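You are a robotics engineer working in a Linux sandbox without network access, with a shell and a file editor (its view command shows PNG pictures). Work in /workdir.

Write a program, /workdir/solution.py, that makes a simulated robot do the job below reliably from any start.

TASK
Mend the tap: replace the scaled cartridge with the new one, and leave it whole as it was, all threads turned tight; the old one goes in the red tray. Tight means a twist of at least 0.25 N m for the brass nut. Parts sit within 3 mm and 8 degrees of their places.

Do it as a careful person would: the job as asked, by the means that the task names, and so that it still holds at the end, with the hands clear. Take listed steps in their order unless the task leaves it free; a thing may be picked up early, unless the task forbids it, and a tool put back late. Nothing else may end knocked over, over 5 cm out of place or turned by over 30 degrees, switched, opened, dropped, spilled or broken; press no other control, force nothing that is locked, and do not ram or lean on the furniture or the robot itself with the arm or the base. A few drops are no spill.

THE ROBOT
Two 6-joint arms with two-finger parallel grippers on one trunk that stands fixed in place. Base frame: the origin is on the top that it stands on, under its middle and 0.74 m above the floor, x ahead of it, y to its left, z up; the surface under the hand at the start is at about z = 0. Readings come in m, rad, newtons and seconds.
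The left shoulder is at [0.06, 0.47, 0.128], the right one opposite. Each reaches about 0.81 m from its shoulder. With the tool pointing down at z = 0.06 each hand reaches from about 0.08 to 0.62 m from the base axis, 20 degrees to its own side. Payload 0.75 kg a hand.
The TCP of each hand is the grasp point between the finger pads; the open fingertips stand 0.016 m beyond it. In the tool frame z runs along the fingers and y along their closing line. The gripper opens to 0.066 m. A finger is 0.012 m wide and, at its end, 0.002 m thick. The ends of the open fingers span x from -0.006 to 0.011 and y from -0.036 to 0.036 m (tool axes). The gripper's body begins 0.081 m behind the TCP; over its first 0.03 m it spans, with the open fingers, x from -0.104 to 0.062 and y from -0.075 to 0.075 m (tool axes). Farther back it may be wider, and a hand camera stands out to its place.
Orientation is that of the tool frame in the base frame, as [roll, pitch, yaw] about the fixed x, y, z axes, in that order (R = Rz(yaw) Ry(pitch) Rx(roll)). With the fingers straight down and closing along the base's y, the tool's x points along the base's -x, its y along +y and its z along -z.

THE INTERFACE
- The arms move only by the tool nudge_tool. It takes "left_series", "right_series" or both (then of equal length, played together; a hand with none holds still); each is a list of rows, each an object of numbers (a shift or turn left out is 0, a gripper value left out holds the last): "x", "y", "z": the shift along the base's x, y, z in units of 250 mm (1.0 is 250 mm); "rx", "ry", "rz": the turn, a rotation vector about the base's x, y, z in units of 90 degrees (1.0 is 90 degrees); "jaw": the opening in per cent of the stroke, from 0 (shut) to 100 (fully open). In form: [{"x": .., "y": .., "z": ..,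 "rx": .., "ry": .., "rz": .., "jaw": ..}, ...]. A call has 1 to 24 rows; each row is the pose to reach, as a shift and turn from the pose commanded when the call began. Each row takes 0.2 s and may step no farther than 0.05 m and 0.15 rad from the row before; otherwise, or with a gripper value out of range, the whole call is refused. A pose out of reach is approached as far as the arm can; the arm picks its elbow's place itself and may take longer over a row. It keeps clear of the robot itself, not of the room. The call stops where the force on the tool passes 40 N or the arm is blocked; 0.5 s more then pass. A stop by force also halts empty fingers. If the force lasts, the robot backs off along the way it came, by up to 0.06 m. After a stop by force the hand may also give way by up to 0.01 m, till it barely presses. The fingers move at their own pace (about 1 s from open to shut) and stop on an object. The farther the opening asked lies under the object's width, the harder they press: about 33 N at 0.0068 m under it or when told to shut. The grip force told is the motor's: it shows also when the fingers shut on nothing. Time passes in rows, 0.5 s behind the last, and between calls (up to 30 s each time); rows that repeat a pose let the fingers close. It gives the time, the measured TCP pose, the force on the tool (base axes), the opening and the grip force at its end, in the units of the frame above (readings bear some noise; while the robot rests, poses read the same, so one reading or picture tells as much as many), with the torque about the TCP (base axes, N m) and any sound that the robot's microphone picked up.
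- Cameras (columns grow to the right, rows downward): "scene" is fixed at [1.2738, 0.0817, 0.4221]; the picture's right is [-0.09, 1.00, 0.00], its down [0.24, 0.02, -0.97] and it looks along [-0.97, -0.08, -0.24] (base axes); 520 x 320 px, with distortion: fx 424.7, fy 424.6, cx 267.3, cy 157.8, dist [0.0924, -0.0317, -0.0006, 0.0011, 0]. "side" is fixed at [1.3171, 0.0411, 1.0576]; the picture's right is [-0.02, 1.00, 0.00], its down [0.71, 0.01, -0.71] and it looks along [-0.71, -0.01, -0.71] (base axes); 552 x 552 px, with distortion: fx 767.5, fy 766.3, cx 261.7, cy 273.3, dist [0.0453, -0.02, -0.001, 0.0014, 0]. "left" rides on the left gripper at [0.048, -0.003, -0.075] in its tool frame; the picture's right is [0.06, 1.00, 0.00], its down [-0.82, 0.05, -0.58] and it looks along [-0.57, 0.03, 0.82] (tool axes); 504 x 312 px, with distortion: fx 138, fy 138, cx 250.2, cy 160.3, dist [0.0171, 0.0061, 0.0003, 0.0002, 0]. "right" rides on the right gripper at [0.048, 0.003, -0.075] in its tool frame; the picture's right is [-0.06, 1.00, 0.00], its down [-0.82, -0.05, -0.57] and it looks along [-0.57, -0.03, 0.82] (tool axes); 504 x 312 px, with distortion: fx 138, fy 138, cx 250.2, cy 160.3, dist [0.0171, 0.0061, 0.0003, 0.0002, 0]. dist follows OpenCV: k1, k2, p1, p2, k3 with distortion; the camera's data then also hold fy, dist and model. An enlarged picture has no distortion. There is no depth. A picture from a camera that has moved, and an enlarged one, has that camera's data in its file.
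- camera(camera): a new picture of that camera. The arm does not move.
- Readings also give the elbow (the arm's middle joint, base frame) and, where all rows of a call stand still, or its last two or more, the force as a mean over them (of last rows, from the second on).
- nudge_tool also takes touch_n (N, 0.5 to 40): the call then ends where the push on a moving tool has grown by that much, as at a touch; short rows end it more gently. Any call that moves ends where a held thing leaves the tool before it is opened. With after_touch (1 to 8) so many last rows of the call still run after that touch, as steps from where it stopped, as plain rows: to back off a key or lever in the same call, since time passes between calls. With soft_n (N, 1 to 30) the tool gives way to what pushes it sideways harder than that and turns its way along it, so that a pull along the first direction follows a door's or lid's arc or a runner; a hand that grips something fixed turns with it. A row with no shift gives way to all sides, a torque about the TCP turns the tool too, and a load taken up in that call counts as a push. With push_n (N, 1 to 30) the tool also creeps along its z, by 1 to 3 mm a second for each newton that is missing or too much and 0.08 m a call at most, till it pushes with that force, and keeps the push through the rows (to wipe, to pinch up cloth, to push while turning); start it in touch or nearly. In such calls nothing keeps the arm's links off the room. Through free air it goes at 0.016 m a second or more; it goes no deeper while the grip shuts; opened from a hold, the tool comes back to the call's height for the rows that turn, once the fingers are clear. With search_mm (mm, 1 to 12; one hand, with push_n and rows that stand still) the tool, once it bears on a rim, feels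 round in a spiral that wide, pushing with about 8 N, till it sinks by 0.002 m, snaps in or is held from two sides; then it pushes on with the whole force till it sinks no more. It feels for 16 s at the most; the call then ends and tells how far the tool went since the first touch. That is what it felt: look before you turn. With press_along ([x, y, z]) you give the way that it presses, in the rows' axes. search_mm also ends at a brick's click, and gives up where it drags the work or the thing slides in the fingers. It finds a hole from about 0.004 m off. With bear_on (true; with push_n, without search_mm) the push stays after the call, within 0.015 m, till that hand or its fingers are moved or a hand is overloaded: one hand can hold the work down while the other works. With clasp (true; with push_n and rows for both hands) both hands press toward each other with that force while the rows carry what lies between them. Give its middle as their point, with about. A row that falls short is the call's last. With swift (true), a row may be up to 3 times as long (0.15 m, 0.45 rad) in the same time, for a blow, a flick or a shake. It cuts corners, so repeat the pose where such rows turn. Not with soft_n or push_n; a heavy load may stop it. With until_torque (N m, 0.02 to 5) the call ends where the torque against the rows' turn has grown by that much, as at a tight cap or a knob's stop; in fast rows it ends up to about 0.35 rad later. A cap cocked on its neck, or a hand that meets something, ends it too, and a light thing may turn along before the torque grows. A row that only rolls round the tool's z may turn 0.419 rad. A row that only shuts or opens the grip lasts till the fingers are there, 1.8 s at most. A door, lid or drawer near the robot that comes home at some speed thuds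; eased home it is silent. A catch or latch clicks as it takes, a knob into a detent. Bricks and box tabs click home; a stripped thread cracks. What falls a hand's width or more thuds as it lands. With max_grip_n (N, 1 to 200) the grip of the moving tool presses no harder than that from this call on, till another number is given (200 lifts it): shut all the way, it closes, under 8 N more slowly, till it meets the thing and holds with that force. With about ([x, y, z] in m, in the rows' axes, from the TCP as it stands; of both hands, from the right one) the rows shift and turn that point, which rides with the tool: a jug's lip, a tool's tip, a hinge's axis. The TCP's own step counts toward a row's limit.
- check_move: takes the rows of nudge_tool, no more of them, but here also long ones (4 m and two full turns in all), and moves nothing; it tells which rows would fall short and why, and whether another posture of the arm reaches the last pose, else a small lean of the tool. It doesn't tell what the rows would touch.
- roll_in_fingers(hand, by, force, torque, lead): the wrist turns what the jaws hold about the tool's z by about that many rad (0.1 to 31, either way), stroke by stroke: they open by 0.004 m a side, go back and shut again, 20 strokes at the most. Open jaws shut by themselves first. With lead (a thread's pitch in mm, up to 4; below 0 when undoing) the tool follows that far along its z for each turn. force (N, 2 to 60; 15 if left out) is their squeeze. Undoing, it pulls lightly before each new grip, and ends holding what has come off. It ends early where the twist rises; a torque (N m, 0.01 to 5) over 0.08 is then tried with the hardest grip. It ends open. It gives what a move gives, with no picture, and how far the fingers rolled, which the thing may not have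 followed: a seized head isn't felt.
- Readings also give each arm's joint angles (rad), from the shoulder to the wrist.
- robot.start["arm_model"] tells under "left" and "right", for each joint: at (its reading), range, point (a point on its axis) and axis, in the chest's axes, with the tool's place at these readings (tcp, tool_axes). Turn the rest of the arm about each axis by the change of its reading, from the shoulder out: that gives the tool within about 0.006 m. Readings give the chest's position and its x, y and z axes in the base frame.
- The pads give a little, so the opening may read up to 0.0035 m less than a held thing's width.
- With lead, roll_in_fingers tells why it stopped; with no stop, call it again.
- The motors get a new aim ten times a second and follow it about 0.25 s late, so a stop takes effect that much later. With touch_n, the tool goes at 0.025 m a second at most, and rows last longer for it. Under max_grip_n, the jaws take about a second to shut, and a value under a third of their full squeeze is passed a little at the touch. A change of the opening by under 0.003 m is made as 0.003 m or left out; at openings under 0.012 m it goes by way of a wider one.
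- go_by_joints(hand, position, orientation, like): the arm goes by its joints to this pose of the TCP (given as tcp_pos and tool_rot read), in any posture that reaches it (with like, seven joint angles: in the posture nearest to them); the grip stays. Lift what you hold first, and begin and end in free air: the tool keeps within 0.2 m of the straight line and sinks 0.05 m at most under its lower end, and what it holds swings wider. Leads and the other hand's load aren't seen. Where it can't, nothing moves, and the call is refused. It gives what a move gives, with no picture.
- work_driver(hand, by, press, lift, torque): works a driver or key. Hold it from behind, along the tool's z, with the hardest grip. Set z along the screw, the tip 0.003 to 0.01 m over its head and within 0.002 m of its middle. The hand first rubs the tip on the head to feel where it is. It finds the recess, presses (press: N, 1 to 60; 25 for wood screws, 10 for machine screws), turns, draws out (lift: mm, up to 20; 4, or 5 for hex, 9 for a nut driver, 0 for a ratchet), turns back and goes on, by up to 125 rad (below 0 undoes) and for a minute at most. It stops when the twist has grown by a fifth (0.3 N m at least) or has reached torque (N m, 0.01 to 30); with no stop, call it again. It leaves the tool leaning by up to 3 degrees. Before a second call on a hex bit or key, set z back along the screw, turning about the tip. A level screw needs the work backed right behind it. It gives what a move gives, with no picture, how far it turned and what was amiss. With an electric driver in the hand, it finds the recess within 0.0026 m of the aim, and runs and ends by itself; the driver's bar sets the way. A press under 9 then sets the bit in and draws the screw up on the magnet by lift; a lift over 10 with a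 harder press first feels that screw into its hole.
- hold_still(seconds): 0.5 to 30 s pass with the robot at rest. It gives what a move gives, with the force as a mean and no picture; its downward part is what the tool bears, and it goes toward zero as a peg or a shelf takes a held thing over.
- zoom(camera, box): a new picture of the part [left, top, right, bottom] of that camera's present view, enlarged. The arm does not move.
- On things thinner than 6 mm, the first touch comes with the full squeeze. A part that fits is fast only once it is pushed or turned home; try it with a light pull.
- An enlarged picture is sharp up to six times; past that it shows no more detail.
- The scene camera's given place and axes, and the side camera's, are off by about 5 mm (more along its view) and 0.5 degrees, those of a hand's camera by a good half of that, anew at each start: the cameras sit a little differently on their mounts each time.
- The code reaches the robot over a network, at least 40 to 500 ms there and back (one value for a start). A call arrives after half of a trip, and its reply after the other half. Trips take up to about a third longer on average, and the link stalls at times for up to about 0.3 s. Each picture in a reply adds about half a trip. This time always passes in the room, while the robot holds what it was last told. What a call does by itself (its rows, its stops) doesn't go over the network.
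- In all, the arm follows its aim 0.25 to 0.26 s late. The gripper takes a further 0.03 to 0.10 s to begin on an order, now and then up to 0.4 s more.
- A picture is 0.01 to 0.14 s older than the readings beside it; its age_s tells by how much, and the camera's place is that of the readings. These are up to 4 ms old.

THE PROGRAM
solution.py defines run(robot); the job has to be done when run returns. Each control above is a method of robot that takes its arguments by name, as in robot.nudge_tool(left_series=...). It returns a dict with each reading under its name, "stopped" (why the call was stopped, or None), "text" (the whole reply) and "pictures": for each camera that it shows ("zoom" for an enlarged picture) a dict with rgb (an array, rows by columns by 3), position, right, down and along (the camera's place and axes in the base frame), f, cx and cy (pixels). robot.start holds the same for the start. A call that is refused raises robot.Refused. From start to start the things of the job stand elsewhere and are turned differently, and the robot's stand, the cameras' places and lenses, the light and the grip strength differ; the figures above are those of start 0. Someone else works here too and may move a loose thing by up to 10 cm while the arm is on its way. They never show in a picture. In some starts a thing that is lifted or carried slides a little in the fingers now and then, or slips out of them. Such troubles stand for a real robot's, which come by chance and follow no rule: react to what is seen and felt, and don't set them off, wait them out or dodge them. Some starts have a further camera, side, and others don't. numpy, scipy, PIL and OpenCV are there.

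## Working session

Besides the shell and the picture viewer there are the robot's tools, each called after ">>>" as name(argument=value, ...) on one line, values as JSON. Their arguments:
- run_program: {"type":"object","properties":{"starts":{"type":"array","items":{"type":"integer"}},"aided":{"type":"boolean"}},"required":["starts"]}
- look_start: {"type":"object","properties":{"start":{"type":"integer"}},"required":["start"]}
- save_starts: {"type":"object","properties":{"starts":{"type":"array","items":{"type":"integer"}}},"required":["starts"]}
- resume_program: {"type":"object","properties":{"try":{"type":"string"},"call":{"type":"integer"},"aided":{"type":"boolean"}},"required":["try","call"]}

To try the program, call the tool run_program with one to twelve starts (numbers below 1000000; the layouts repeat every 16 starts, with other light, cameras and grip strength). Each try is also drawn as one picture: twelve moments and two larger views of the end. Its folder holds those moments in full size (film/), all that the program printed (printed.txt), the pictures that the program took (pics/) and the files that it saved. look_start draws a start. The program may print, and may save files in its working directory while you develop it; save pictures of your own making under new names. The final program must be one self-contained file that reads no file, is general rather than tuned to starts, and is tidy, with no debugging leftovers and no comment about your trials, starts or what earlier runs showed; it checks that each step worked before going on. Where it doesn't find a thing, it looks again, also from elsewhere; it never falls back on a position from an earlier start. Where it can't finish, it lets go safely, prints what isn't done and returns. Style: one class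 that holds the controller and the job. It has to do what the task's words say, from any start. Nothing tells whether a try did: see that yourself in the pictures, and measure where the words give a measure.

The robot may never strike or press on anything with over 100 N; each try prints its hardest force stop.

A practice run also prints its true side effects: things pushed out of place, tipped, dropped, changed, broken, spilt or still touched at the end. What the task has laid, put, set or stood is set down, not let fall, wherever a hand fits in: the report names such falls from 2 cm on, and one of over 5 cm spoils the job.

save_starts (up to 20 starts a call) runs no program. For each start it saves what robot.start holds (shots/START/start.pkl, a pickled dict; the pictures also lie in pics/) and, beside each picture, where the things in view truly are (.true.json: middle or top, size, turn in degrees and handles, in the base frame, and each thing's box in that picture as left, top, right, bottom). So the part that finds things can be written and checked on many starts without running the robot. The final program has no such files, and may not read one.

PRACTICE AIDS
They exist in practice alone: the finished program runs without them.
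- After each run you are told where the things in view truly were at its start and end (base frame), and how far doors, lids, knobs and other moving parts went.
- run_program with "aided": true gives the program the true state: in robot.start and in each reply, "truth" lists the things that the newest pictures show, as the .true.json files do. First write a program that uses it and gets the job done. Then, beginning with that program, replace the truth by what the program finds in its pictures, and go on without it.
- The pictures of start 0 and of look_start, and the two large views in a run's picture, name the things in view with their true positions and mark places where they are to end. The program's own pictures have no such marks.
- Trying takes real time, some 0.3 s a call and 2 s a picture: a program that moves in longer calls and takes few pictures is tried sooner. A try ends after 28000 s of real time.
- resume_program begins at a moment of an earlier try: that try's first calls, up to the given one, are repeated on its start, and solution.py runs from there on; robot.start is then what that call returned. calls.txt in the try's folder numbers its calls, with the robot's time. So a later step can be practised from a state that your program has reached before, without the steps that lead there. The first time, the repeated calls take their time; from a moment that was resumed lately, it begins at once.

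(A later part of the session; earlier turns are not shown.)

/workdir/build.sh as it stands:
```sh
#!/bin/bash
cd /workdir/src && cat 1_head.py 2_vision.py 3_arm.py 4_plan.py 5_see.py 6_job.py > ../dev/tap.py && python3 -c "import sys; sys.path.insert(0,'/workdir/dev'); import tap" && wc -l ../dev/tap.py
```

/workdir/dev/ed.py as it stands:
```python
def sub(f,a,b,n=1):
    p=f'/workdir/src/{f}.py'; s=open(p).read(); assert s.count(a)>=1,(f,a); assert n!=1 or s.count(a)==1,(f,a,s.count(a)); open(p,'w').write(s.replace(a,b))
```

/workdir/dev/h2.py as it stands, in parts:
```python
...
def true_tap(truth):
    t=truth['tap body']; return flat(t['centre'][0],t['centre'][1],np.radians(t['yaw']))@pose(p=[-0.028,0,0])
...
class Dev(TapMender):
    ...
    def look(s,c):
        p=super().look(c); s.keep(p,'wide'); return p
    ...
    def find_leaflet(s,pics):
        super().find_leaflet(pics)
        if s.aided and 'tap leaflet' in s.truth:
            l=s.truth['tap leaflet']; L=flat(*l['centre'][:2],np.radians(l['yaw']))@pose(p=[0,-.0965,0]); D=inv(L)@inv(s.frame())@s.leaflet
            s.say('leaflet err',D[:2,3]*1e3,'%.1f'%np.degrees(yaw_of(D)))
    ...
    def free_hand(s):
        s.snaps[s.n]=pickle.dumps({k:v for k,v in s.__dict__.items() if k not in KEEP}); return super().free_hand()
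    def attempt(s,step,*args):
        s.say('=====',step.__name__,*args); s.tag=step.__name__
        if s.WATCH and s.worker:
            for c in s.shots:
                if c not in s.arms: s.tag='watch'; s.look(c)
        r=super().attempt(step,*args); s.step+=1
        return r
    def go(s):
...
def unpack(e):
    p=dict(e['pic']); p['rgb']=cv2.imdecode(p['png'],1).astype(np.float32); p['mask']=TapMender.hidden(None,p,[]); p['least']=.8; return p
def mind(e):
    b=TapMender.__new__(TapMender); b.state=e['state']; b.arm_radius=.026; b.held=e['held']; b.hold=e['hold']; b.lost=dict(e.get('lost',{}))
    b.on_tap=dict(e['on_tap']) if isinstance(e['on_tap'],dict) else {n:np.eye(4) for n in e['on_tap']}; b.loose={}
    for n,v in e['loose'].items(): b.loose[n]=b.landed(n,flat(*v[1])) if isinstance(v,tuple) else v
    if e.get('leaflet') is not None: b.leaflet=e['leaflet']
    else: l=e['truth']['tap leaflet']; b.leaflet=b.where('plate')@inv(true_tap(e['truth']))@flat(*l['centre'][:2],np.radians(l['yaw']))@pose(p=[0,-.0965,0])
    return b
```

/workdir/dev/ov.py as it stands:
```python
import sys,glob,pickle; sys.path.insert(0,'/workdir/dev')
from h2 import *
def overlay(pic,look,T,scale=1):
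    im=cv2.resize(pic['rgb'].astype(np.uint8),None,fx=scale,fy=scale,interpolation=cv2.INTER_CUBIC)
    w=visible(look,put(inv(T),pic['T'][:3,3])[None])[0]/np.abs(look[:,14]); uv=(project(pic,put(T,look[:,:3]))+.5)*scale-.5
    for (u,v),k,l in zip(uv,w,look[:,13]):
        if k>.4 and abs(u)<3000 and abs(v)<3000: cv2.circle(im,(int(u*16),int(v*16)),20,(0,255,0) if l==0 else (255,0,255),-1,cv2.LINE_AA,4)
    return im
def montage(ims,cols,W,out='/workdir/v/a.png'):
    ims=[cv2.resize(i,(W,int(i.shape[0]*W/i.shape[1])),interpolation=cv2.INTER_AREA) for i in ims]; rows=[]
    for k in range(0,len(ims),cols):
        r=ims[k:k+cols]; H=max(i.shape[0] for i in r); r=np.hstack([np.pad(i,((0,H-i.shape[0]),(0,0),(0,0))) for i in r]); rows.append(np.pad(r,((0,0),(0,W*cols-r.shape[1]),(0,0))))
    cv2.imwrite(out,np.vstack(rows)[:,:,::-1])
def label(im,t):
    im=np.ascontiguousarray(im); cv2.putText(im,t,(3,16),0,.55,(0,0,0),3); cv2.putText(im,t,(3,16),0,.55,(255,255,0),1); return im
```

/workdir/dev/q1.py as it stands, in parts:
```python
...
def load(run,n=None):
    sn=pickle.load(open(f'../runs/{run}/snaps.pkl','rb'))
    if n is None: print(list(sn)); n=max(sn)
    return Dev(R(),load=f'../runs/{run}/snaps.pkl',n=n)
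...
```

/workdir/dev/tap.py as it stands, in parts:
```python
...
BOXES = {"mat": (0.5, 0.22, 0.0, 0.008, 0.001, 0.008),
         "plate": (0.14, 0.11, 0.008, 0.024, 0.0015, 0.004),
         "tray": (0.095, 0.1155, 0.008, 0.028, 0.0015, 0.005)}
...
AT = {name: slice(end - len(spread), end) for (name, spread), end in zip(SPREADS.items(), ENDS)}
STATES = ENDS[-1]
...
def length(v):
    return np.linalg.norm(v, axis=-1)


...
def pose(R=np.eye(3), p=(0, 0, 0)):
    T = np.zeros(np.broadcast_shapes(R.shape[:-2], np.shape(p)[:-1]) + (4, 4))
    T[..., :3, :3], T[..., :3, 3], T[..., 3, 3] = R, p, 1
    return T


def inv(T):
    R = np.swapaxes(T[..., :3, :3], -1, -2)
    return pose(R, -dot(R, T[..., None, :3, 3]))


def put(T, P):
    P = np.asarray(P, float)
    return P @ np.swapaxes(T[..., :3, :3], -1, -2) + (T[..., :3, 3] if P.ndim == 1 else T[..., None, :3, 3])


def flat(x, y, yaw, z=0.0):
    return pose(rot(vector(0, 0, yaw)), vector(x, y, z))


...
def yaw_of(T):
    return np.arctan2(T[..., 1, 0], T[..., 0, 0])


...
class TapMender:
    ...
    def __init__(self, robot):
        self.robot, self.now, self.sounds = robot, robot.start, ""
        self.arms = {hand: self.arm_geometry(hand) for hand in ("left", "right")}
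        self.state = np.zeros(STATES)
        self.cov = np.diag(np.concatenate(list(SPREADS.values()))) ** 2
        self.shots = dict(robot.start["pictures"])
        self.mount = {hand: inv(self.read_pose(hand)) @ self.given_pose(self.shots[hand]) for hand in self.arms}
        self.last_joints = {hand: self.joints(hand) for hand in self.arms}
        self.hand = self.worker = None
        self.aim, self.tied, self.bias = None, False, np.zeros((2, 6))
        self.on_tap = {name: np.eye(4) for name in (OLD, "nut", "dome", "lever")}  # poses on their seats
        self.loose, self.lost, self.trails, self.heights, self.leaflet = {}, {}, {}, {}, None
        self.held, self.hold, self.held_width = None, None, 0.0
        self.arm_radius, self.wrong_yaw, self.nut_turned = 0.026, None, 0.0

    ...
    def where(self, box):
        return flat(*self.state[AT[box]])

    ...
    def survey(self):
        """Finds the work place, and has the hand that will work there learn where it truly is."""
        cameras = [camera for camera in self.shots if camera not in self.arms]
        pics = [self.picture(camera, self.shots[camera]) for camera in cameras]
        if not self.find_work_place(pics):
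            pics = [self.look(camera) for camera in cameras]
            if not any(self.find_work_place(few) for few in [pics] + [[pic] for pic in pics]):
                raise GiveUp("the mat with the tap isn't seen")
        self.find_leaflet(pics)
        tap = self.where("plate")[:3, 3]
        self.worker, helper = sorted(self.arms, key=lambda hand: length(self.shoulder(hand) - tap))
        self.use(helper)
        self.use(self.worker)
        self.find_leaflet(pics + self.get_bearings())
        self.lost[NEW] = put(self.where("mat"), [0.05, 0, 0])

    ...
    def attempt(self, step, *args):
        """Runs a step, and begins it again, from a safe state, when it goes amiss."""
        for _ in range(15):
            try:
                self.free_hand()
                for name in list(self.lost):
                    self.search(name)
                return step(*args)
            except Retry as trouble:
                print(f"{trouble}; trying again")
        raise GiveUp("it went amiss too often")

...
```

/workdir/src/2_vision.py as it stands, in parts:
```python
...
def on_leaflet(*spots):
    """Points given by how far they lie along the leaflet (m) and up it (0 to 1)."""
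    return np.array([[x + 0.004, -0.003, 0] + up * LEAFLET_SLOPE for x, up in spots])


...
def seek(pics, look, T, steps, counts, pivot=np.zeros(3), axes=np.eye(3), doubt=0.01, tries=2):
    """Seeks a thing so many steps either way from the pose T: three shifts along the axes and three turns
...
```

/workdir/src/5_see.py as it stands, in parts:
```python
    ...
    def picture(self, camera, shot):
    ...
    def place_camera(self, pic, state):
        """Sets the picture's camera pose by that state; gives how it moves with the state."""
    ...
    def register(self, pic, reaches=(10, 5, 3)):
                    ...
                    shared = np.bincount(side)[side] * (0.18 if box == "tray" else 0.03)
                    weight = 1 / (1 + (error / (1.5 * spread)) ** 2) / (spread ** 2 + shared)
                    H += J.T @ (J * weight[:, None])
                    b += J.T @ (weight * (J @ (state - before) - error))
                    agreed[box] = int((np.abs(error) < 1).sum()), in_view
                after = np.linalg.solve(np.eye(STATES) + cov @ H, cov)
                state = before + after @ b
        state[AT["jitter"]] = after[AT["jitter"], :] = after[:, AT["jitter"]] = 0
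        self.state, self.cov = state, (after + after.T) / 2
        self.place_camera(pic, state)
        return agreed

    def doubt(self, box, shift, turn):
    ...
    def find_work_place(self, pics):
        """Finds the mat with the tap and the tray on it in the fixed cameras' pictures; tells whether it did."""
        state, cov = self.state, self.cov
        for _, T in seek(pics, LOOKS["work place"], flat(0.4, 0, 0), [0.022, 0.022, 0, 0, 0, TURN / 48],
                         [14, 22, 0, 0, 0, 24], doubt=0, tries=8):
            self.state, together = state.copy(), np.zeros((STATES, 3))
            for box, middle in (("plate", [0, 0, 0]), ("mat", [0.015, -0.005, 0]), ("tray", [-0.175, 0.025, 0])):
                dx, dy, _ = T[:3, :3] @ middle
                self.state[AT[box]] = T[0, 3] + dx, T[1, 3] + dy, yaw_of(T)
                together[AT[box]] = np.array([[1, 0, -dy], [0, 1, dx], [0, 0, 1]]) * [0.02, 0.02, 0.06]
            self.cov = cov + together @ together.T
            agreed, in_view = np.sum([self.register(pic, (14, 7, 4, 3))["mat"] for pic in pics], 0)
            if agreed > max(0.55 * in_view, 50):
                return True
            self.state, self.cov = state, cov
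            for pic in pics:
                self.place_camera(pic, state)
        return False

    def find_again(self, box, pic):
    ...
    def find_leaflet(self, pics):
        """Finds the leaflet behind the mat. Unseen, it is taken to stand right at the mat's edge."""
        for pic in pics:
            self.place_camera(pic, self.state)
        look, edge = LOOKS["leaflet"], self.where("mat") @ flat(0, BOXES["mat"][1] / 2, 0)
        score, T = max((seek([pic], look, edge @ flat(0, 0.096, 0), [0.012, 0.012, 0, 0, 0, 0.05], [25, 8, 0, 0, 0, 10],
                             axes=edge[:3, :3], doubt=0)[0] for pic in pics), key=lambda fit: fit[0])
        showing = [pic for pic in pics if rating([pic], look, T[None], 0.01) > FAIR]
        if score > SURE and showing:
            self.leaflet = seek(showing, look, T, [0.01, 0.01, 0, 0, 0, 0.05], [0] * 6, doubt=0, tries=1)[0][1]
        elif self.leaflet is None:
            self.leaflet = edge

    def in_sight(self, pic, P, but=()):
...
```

```bash
cd /workdir/dev; export OMP_NUM_THREADS=1 OPENBLAS_NUM_THREADS=1; sed -n 1,40p ../runs/036_start139/full.txt | cut -c1-190; cat c6.py; cat c7.py
```

```text
[0 0s] ===== survey
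[0 0s] leaflet err [-4.1  1.8] -1.1
[6 14s] reg  [ 1.5 -0.5 -2.7] [(71, 90), (37, 38), (43, 56)]
[8 19s] reg  [2.7 1.6 0.4] [(89, 93), (54, 53), (0, 0)]
[11 26s] leaflet err [-2.9  1.9] -1.2
[11 26s] ===== stow new cartridge
[13 26s] search new cartridge [64 -6  0]
[20 40s] suspects: truth [ 118 -111   39] tilt 0 rank 0 off 6 
[29 54s] examine new cartridge 0.77 spot [ 122 -115   28] tilt 0/0 err [1.  0.2 0.8] yaw -4
[34 77s] reg  [  4.6 -13.   -2.3] [(91, 114), (61, 62), (44, 48)]
[42 91s] locate new cartridge [0.75] [ 120 -111   36] tilt 0/0 err [-1.3  1.8  1. ] yaw -2
[45 94s] locate new cartridge [0.75] [ 120 -111   35] tilt 0/0 err [-1.8  2.  -0.1] yaw -3
[50 102s] closed on new cartridge l [ 119.7 -111.5   34. ] tilt [ 0.1 -0. ] hd 173 F [2.4, -3.8, 0.7] Mz -0.02 w 0.0336
[52 103s] hold new cartridge [0.65, 0.66] d [-0.7  1.8] -1.2 tilt 1/0 err [-1.   2.9 -2.2] yaw -3
[56 112s] hold new cartridge [0.69, 0.69] d [ 0.6 -0.2] 0.1 tilt 1/1 err [ 0.7  0.  -0.6] yaw -3
[57 114s] let go new cartridge tilt 0 l [230.8  83.3  35.3] tilt [ 1.4 -0.3] hd 165 F [-1.2, 0.4, 4.7] Mz 0.03 w 0.0336
[62 120s] find_again plate [0. 0.]
[63 120s] locate new cartridge [0.77] [233  83  35] tilt 0/0 err [0.5 1.3 0.1] yaw -1
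[63 120s] ===== take_off lever
[72 135s] seen lever 0.70 rise -0.1 tilt 2/0 err [ 0.2  0.5 -0.2] yaw 0
[79 144s] TEXT nudge_tool ['heard: pop']
[79 144s] closed on lever r [ -0.2   0.9 142.2] tilt [ 6. -6.] hd 135 F [0.5, 1.5, 0.2] Mz 0.05 w 0.0444
[82 146s] hold lever [0.7, 0.81, 0.78, 0.78] d [-7.2 -8.5] -27.7 tilt 28/2 err [-1.4 -5.3 -6.2] yaw 8
[86 160s] reg BAD [0. 0. 0.] [(0, 0), (0, 0), (0, 3)]
[87 160s] hold lever [0.73, 0.76] d [-0.5  0.5] -0.0 tilt 90/72 err [ 7.5 -1.3  1.1]
[88 162s] let go lever tilt 91 r [-182.2  154.4   32.3] tilt [-52.4  -2.7] hd -104 F [-12.9, -4.8, 26.2] Mz 1.48 w 0.0444
[92 169s] search lever [-189  171   20]
[99 183s] suspects: truth [-184  197   18] tilt 90 rank 0 off 29 
[108 196s] examine lever 0.78 spot [-181  168   20] tilt 91/90 err [ 1.1 -2.6  0.5]
[112 209s] locate lever [0.63] [-182  176   18] tilt 91/90 err [ 1.3 -2.2 -2.4]
[115 211s] locate lever [0.55]
the lever isn't where it was; trying again
[115 211s] search lever [-182  176   18]
[123 231s] suspects: truth [-184  197   18] tilt 90 rank 3 off 8 
[132 244s] examine lever 0.79 spot [-181  162   20] tilt 89/90 err [ 1.5 -2.4  0.4]
[136 257s] locate lever [0.64] [-182  176   18] tilt 90/90 err [ 1.9 -1.8 -2. ]
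[139 259s] locate lever [0.53]
the lever isn't where it was; trying again
[139 259s] search lever [-182  176   18]
[147 279s] suspects: truth [-184  197   18] tilt 90 rank 0 off 35 
from ov import *
for a in sys.argv[1:]:
    run,ns=a.split(':'); n0,n1=map(int,ns.split('-')); D=pickle.load(open(f'../runs/{run}/data.pkl','rb')); P=flat(*min(D,key=lambda e:abs(e['n']-n0))['state'][AT['plate']])
    for l in pickle.load(open(f'../runs/{run}/log.pkl','rb')):
        if n0<=l[0]<=n1 and l[1] not in('camera','zoom'):
            T=inv(P)@l[4]; print(run[4:],l[0],l[1][:5],'%.1f'%l[2],T[:3,3]*1e3,np.degrees(T[:2,2]),'hd %.0f'%np.degrees(np.arctan2(-T[1,0],-T[0,0])),l[5],l[6])
# arm room (by the program's own beliefs) against reported contacts
from ov import *
import re,os
for run in sorted(sum([glob.glob('../runs/'+a) for a in sys.argv[1:]],[])):
    if not os.path.exists(run+'/snaps.pkl'): continue
    S=pickle.load(open(run+'/snaps.pkl','rb')); D=[e for e in pickle.load(open(run+'/data.pkl','rb')) if e.get('leaflet') is not None]
    if not D: continue
    b=TapMender.__new__(TapMender); b.__dict__.update(pickle.loads(S[max(S)])); b.held=None; b.loose={}; b.on_tap={}
    hit={int(m[0]):int(m[1]) for m in re.findall(r'\[(\d+) \d+s\] TEXT.*leant on something, up to (\d+)',open(run+'/full.txt').read())}
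    rows=[]
    for l in pickle.load(open(run+'/log.pkl','rb')):
        if l[1]!='nudge_tool': continue
        e=min(D,key=lambda e:abs(e['n']-l[0])); b.state=e['state']; b.leaflet=e['leaflet']
        sp=b.posture(l[3],l[4][None])[3][0]; r=b.arm_room(l[3],l[4][None])[0]
        if r<0.5*sp-0.0031 or l[0] in hit: rows.append((r*1e3,l[0],hit.get(l[0],0)))
    rows.sort(); f=lambda r:f"{r[0]:.1f}#{r[1]}"+(f"({r[2]}N)" if r[2] else "")
    print(run[8:],' '.join(map(f,rows[:7])),'|',' '.join(f(r) for r in rows[7:] if r[2]))
```

View /workdir/runs/035_start139/film.png

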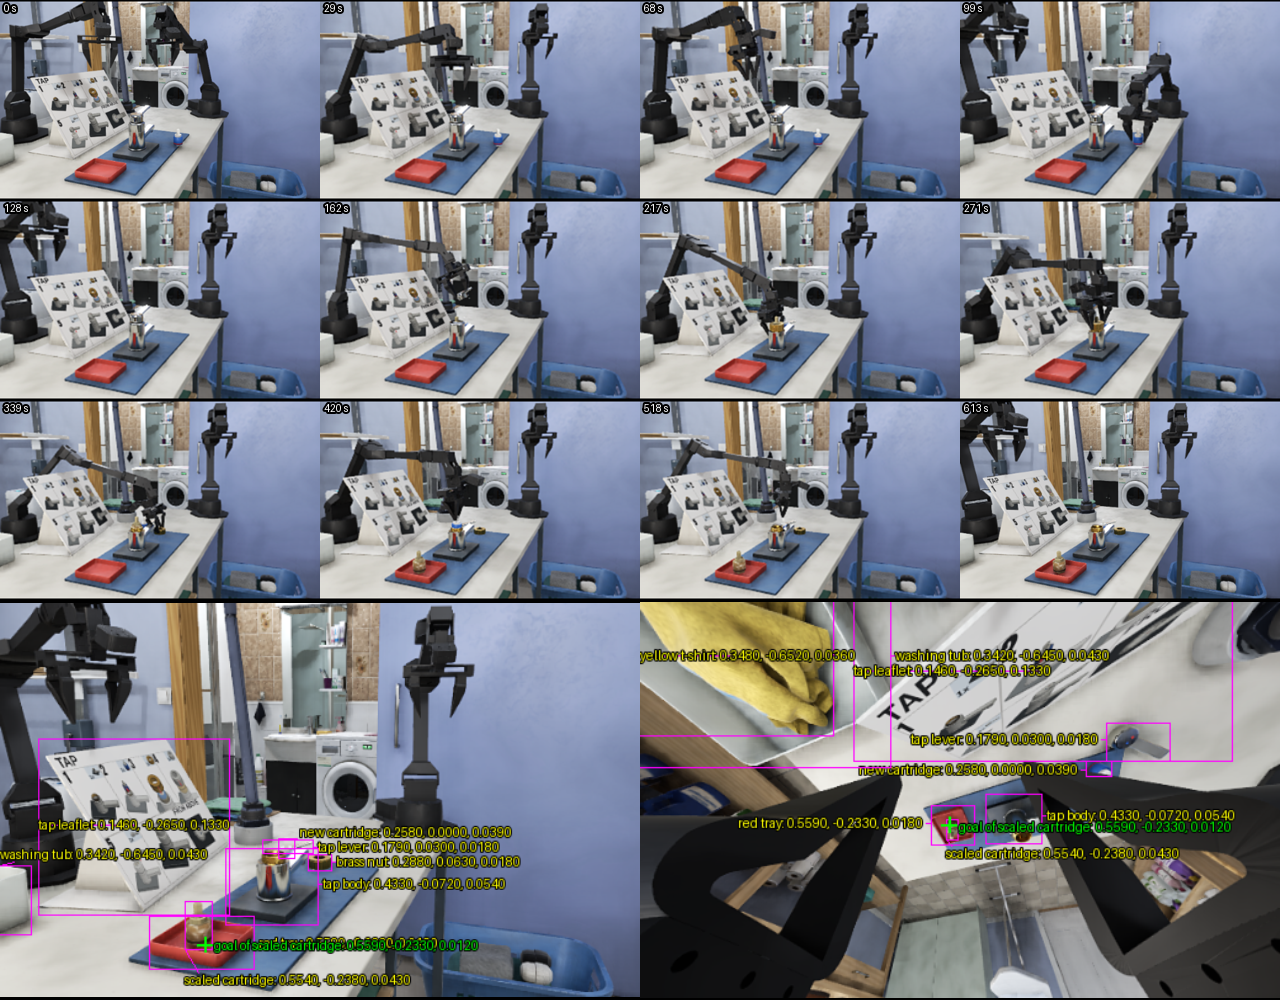

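```bash
cd /workdir/dev; export OMP_NUM_THREADS=1 OPENBLAS_NUM_THREADS=1; grep -h "leaflet err" ../runs/03[4-6]*/full.txt | sed 's/\[0 0s\]/A/; s/^\[[0-9]* [0-9]*s\]/B/' | python3 -c "
import sys,re,numpy as np
R={'A':[],'B':[]}
for l in sys.stdin: R[l[0]].append([float(x) for x in re.findall(r'-?\d+\.\d*',l)])
for k,v in R.items(): v=np.array(v); print(k,len(v),v.mean(0).round(1),v.std(0).round(1),np.abs(v).max(0))"
cat > r9.py <<'E'
from ov import *
import sys
R=[]
for f in sorted(glob.glob('../runs/036*/data.pkl'))[int(sys.argv[1])::2]:
    D=[e for e in pickle.load(open(f,'rb')) if e['tag']=='watch' and e['kind']=='wide' and e['pic']['camera'] in('scene','side')]
    out=[]
    for e in D:
        if e['pic']['camera']!='scene': continue
        pics=[unpack(x) for x in D if abs(x['n']-e['n'])<=1][:int(sys.argv[2])]; b=mind(e); b.arms={}; b.leaflet=None; t0=time.time()
        b.find_leaflet(pics)
        l=e['truth']['tap leaflet']; Lt=b.where('plate')@inv(true_tap(e['truth']))@flat(*l['centre'][:2],np.radians(l['yaw']))@pose(p=[0,-.0965,0]); G=inv(Lt)@b.leaflet
        out.append('-' if np.allclose(b.leaflet,b.where('mat')@flat(0,.11,0)) else '%.0f,%.0f,%.0f'%(G[0,3]*1e3,G[1,3]*1e3,np.degrees(yaw_of(G))))
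    print(f.split('/')[2][4:],' '.join(out),'%.1fs'%(time.time()-t0),flush=True)
E
(python3 r9.py 0 2 & python3 r9.py 1 2; wait); echo;  (python3 r9.py 0 1 & python3 r9.py 1 1; wait)
```

```text
A 20 [-2.7  1.6 -0.2] [1.9 2.2 0.7] [5.9 7.3 1.2]
B 20 [-2.3  2.2 -0.2] [1.8 2.5 0.7] [4.6 9.8 1.3]
start107 -6,1,-0 -5,-1,-1 -5,-2,-1 -5,1,0 -3,3,-1 -6,0,-1 -9,-0,0 -6,1,0 -11,-3,0 -10,-3,0 -9,-3,0 -0,5,-1 0.8s
start103 -2,5,-1 -0,4,-0 -0,6,-1 -5,7,-1 -2,7,-1 -4,1,0 -0,9,1 - - -2,6,-0 - -5,5,-1 0.8s
start133 -3,1,-1 -5,2,-2 -2,-1,-1 -5,1,-1 -4,1,-1 -5,1,-1 -4,2,-1 -3,1,-0 -2,-1,-0 -2,-1,-1 -2,-1,-2 -3,0,-2 0.8s
start108 1,7,-1 -1,1,0 -3,2,-1 -6,4,-0 1,0,-1 -1,3,0 -2,5,-1 -7,6,-1 - -6,7,-2 -5,2,0 -3,8,3 0.7s
start134 0,-0,0 -0,0,1 0,-2,0 -1,-1,1 -1,1,-0 -1,-2,0 0,-2,0 -0,-1,0 0.8s
start135 2,4,0 -3,0,0 1,8,-1 -2,-2,2 1,4,0 -0,8,0 -2,9,-1 -1,6,1 - -1,6,0 - 0,8,-1 0.9s
start139 -5,0,-1 -3,-0,-1 0.9s
start138 -4,2,-1 -2,1,0 -1,2,0 -2,3,1 1,0,-2 -1,2,-0 -3,1,-0 -3,1,-0 -2,4,-1 -3,4,-0 -1,3,-1 1,2,0 0.9s
start141 -4,1,-0 -5,0,-1 -5,0,-1 -0,4,-1 0,2,-2 -3,4,-1 -5,1,0 -3,1,0 -4,1,-0 -3,2,0 -3,4,-2 -4,-2,-1 0.9s
start140 -5,1,0 -3,-0,1 -1,4,1 -5,3,-1 -3,2,-0 -5,0,0 1,9,0 2,6,-0 -1,5,1 -5,0,0 -1,2,1 -3,4,0 0.9s

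start103 -1,6,-1 -1,7,-0 -3,9,-2 -3,9,-1 - -5,-1,1 -0,9,1 - - -6,2,0 - 2,13,-0 0.4s
start107 -6,1,-0 -5,1,-1 -8,-3,0 -5,1,0 -6,1,-1 - -9,-0,0 -6,1,0 -11,-3,0 -10,-3,0 -9,-3,0 -0,5,-1 0.4s
start108 1,7,-1 3,6,-1 -2,0,0 -4,1,1 0,0,-1 -1,3,0 -2,5,-1 -7,6,-1 - -6,7,-2 - -3,8,3 0.5s
start133 -4,-5,1 - -5,-3,-1 -7,-3,0 - -5,5,-1 -4,5,-1 - -3,-7,1 - - - 0.5s
start134 1,1,1 -1,3,0 0,1,0 2,-2,1 -1,0,-0 1,-3,0 3,-3,1 3,-2,0 0.5s
start135 2,4,0 -1,2,0 1,8,-1 -2,-2,2 1,4,0 -0,8,0 -2,9,-1 -1,6,1 - -1,6,0 - 0,8,-1 0.4s
start139 1,7,-1 2,2,-0 0.4s
start138 -2,2,0 -0,1,1 -1,2,0 -2,2,1 - -1,12,-1 -3,1,-0 -3,0,-0 3,8,-0 -0,7,-3 4,9,-1 0,4,0 0.4s
start141 -5,0,-0 -5,0,-1 -5,0,-1 -0,4,-1 -4,-2,-2 -1,7,-1 -2,7,-1 -6,-2,-0 -2,4,-1 -4,0,-0 -1,4,-2 -4,-2,-1 0.4s
start140 3,8,1 -4,-0,1 -0,4,1 4,2,2 -1,3,-0 - 1,9,0 2,6,-0 -1,5,1 -5,0,0 2,5,1 -2,2,1 0.4s
```

```bash
cd /workdir/dev; export OMP_NUM_THREADS=1 OPENBLAS_NUM_THREADS=1; python3 - <<'E'
from ed import sub
sub('3_arm','''        self.loose, self.lost, self.trails, self.heights, self.leaflet = {}, {}, {}, {}, None
''','''        self.loose, self.lost, self.trails, self.heights = {}, {}, {}, {}
        self.leaflet = flat(0, BOXES["mat"][1] / 2, 0)  # till it is seen, right at the mat's edge
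''')
sub('5_see','''        self.state, self.cov = state, (after + after.T) / 2
        self.place_camera(pic, state)
        return agreed
''','''        self.believe(state, (after + after.T) / 2, [pic])
        return agreed

    def believe(self, state, cov, pics=()):
        """Takes on a state, and places these pictures by it. Loose things keep their places by the mat."""
        carried = flat(*state[AT["mat"]]) @ inv(self.where("mat"))
        self.loose = {name: carried @ T for name, T in self.loose.items()}
        self.state, self.cov, self.leaflet = state, cov, carried @ self.leaflet
        for pic in pics:
            self.place_camera(pic, state)
''')
sub('5_see','''            self.state, together = state.copy(), np.zeros((STATES, 3))
''','''            guess, together = state.copy(), np.zeros((STATES, 3))
''')
sub('5_see','''                self.state[AT[box]] = T[0, 3] + dx, T[1, 3] + dy, yaw_of(T)
''','''                guess[AT[box]] = T[0, 3] + dx, T[1, 3] + dy, yaw_of(T)
''')
sub('5_see','''            self.cov = cov + together @ together.T
''','''            self.believe(guess, cov + together @ together.T)
''')
sub('5_see','''            self.state, self.cov = state, cov
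            for pic in pics:
                self.place_camera(pic, state)
        return False
''','''            self.believe(state, cov, pics)
        return False
''')
sub('5_see','''                self.state, self.cov = state, cov
                self.place_camera(pic, state)
''','''                self.believe(state, cov, [pic])
''')
sub('5_see','''        """Finds the leaflet behind the mat. Unseen, it is taken to stand right at the mat's edge."""
''','''        """Looks for the leaflet behind the mat, and notes its place if that is clearly another than thought."""
''')
sub('5_see','''            self.leaflet = seek(showing, look, T, [0.01, 0.01, 0, 0, 0, 0.05], [0] * 6, doubt=0, tries=1)[0][1]
        elif self.leaflet is None:
            self.leaflet = edge
''','''            T = seek(showing, look, T, [0.01, 0.01, 0, 0, 0, 0.05], [0] * 6, doubt=0, tries=1)[0][1]
            if length(put(T - self.leaflet, on_leaflet((-0.2, 0), (0.2, 0)))).max() > 0.022:
                self.leaflet = T
''')
sub('3_arm','''        self.shots = dict(robot.start["pictures"])
''','''        self.shots = dict(robot.start["pictures"])
        self.fixed_cameras = [camera for camera in self.shots if camera not in self.arms]
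''')
sub('6_job','''        cameras = [camera for camera in self.shots if camera not in self.arms]
        pics = [self.picture(camera, self.shots[camera]) for camera in cameras]
        if not self.find_work_place(pics):
            pics = [self.look(camera) for camera in cameras]
''','''        pics = [self.picture(camera, self.shots[camera]) for camera in self.fixed_cameras]
        if not self.find_work_place(pics):
            pics = [self.look(camera) for camera in self.fixed_cameras]
''')
sub('6_job','''            try:
                self.free_hand()
                for name in list(self.lost):
''','''            try:
                if self.worker:
                    self.find_leaflet([self.look(camera) for camera in self.fixed_cameras])
                self.free_hand()
                for name in list(self.lost):
''')
E
../build.sh; python3 - <<'E'
s=open('h2.py').read()
s=s.replace('''        super().find_leaflet(pics)
        if s.aided and 'tap leaflet' in s.truth:''','''        L0=s.leaflet; super().find_leaflet(pics)
        if s.aided and 'tap leaflet' in s.truth and (s.leaflet is not L0 or s.step in(2,11)):''')
s=s.replace('''        if s.WATCH and s.worker:
            for c in s.shots:
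                if c not in s.arms: s.tag='watch'; s.look(c)
''','')
open('h2.py','w').write(s)
E
cat > ../solution.py <<'E'
import sys; sys.path.insert(0,'/workdir/dev')
from h2 import *
def run(robot): Dev(robot).go()
E
```

```text
1828 ../dev/tap.py
```

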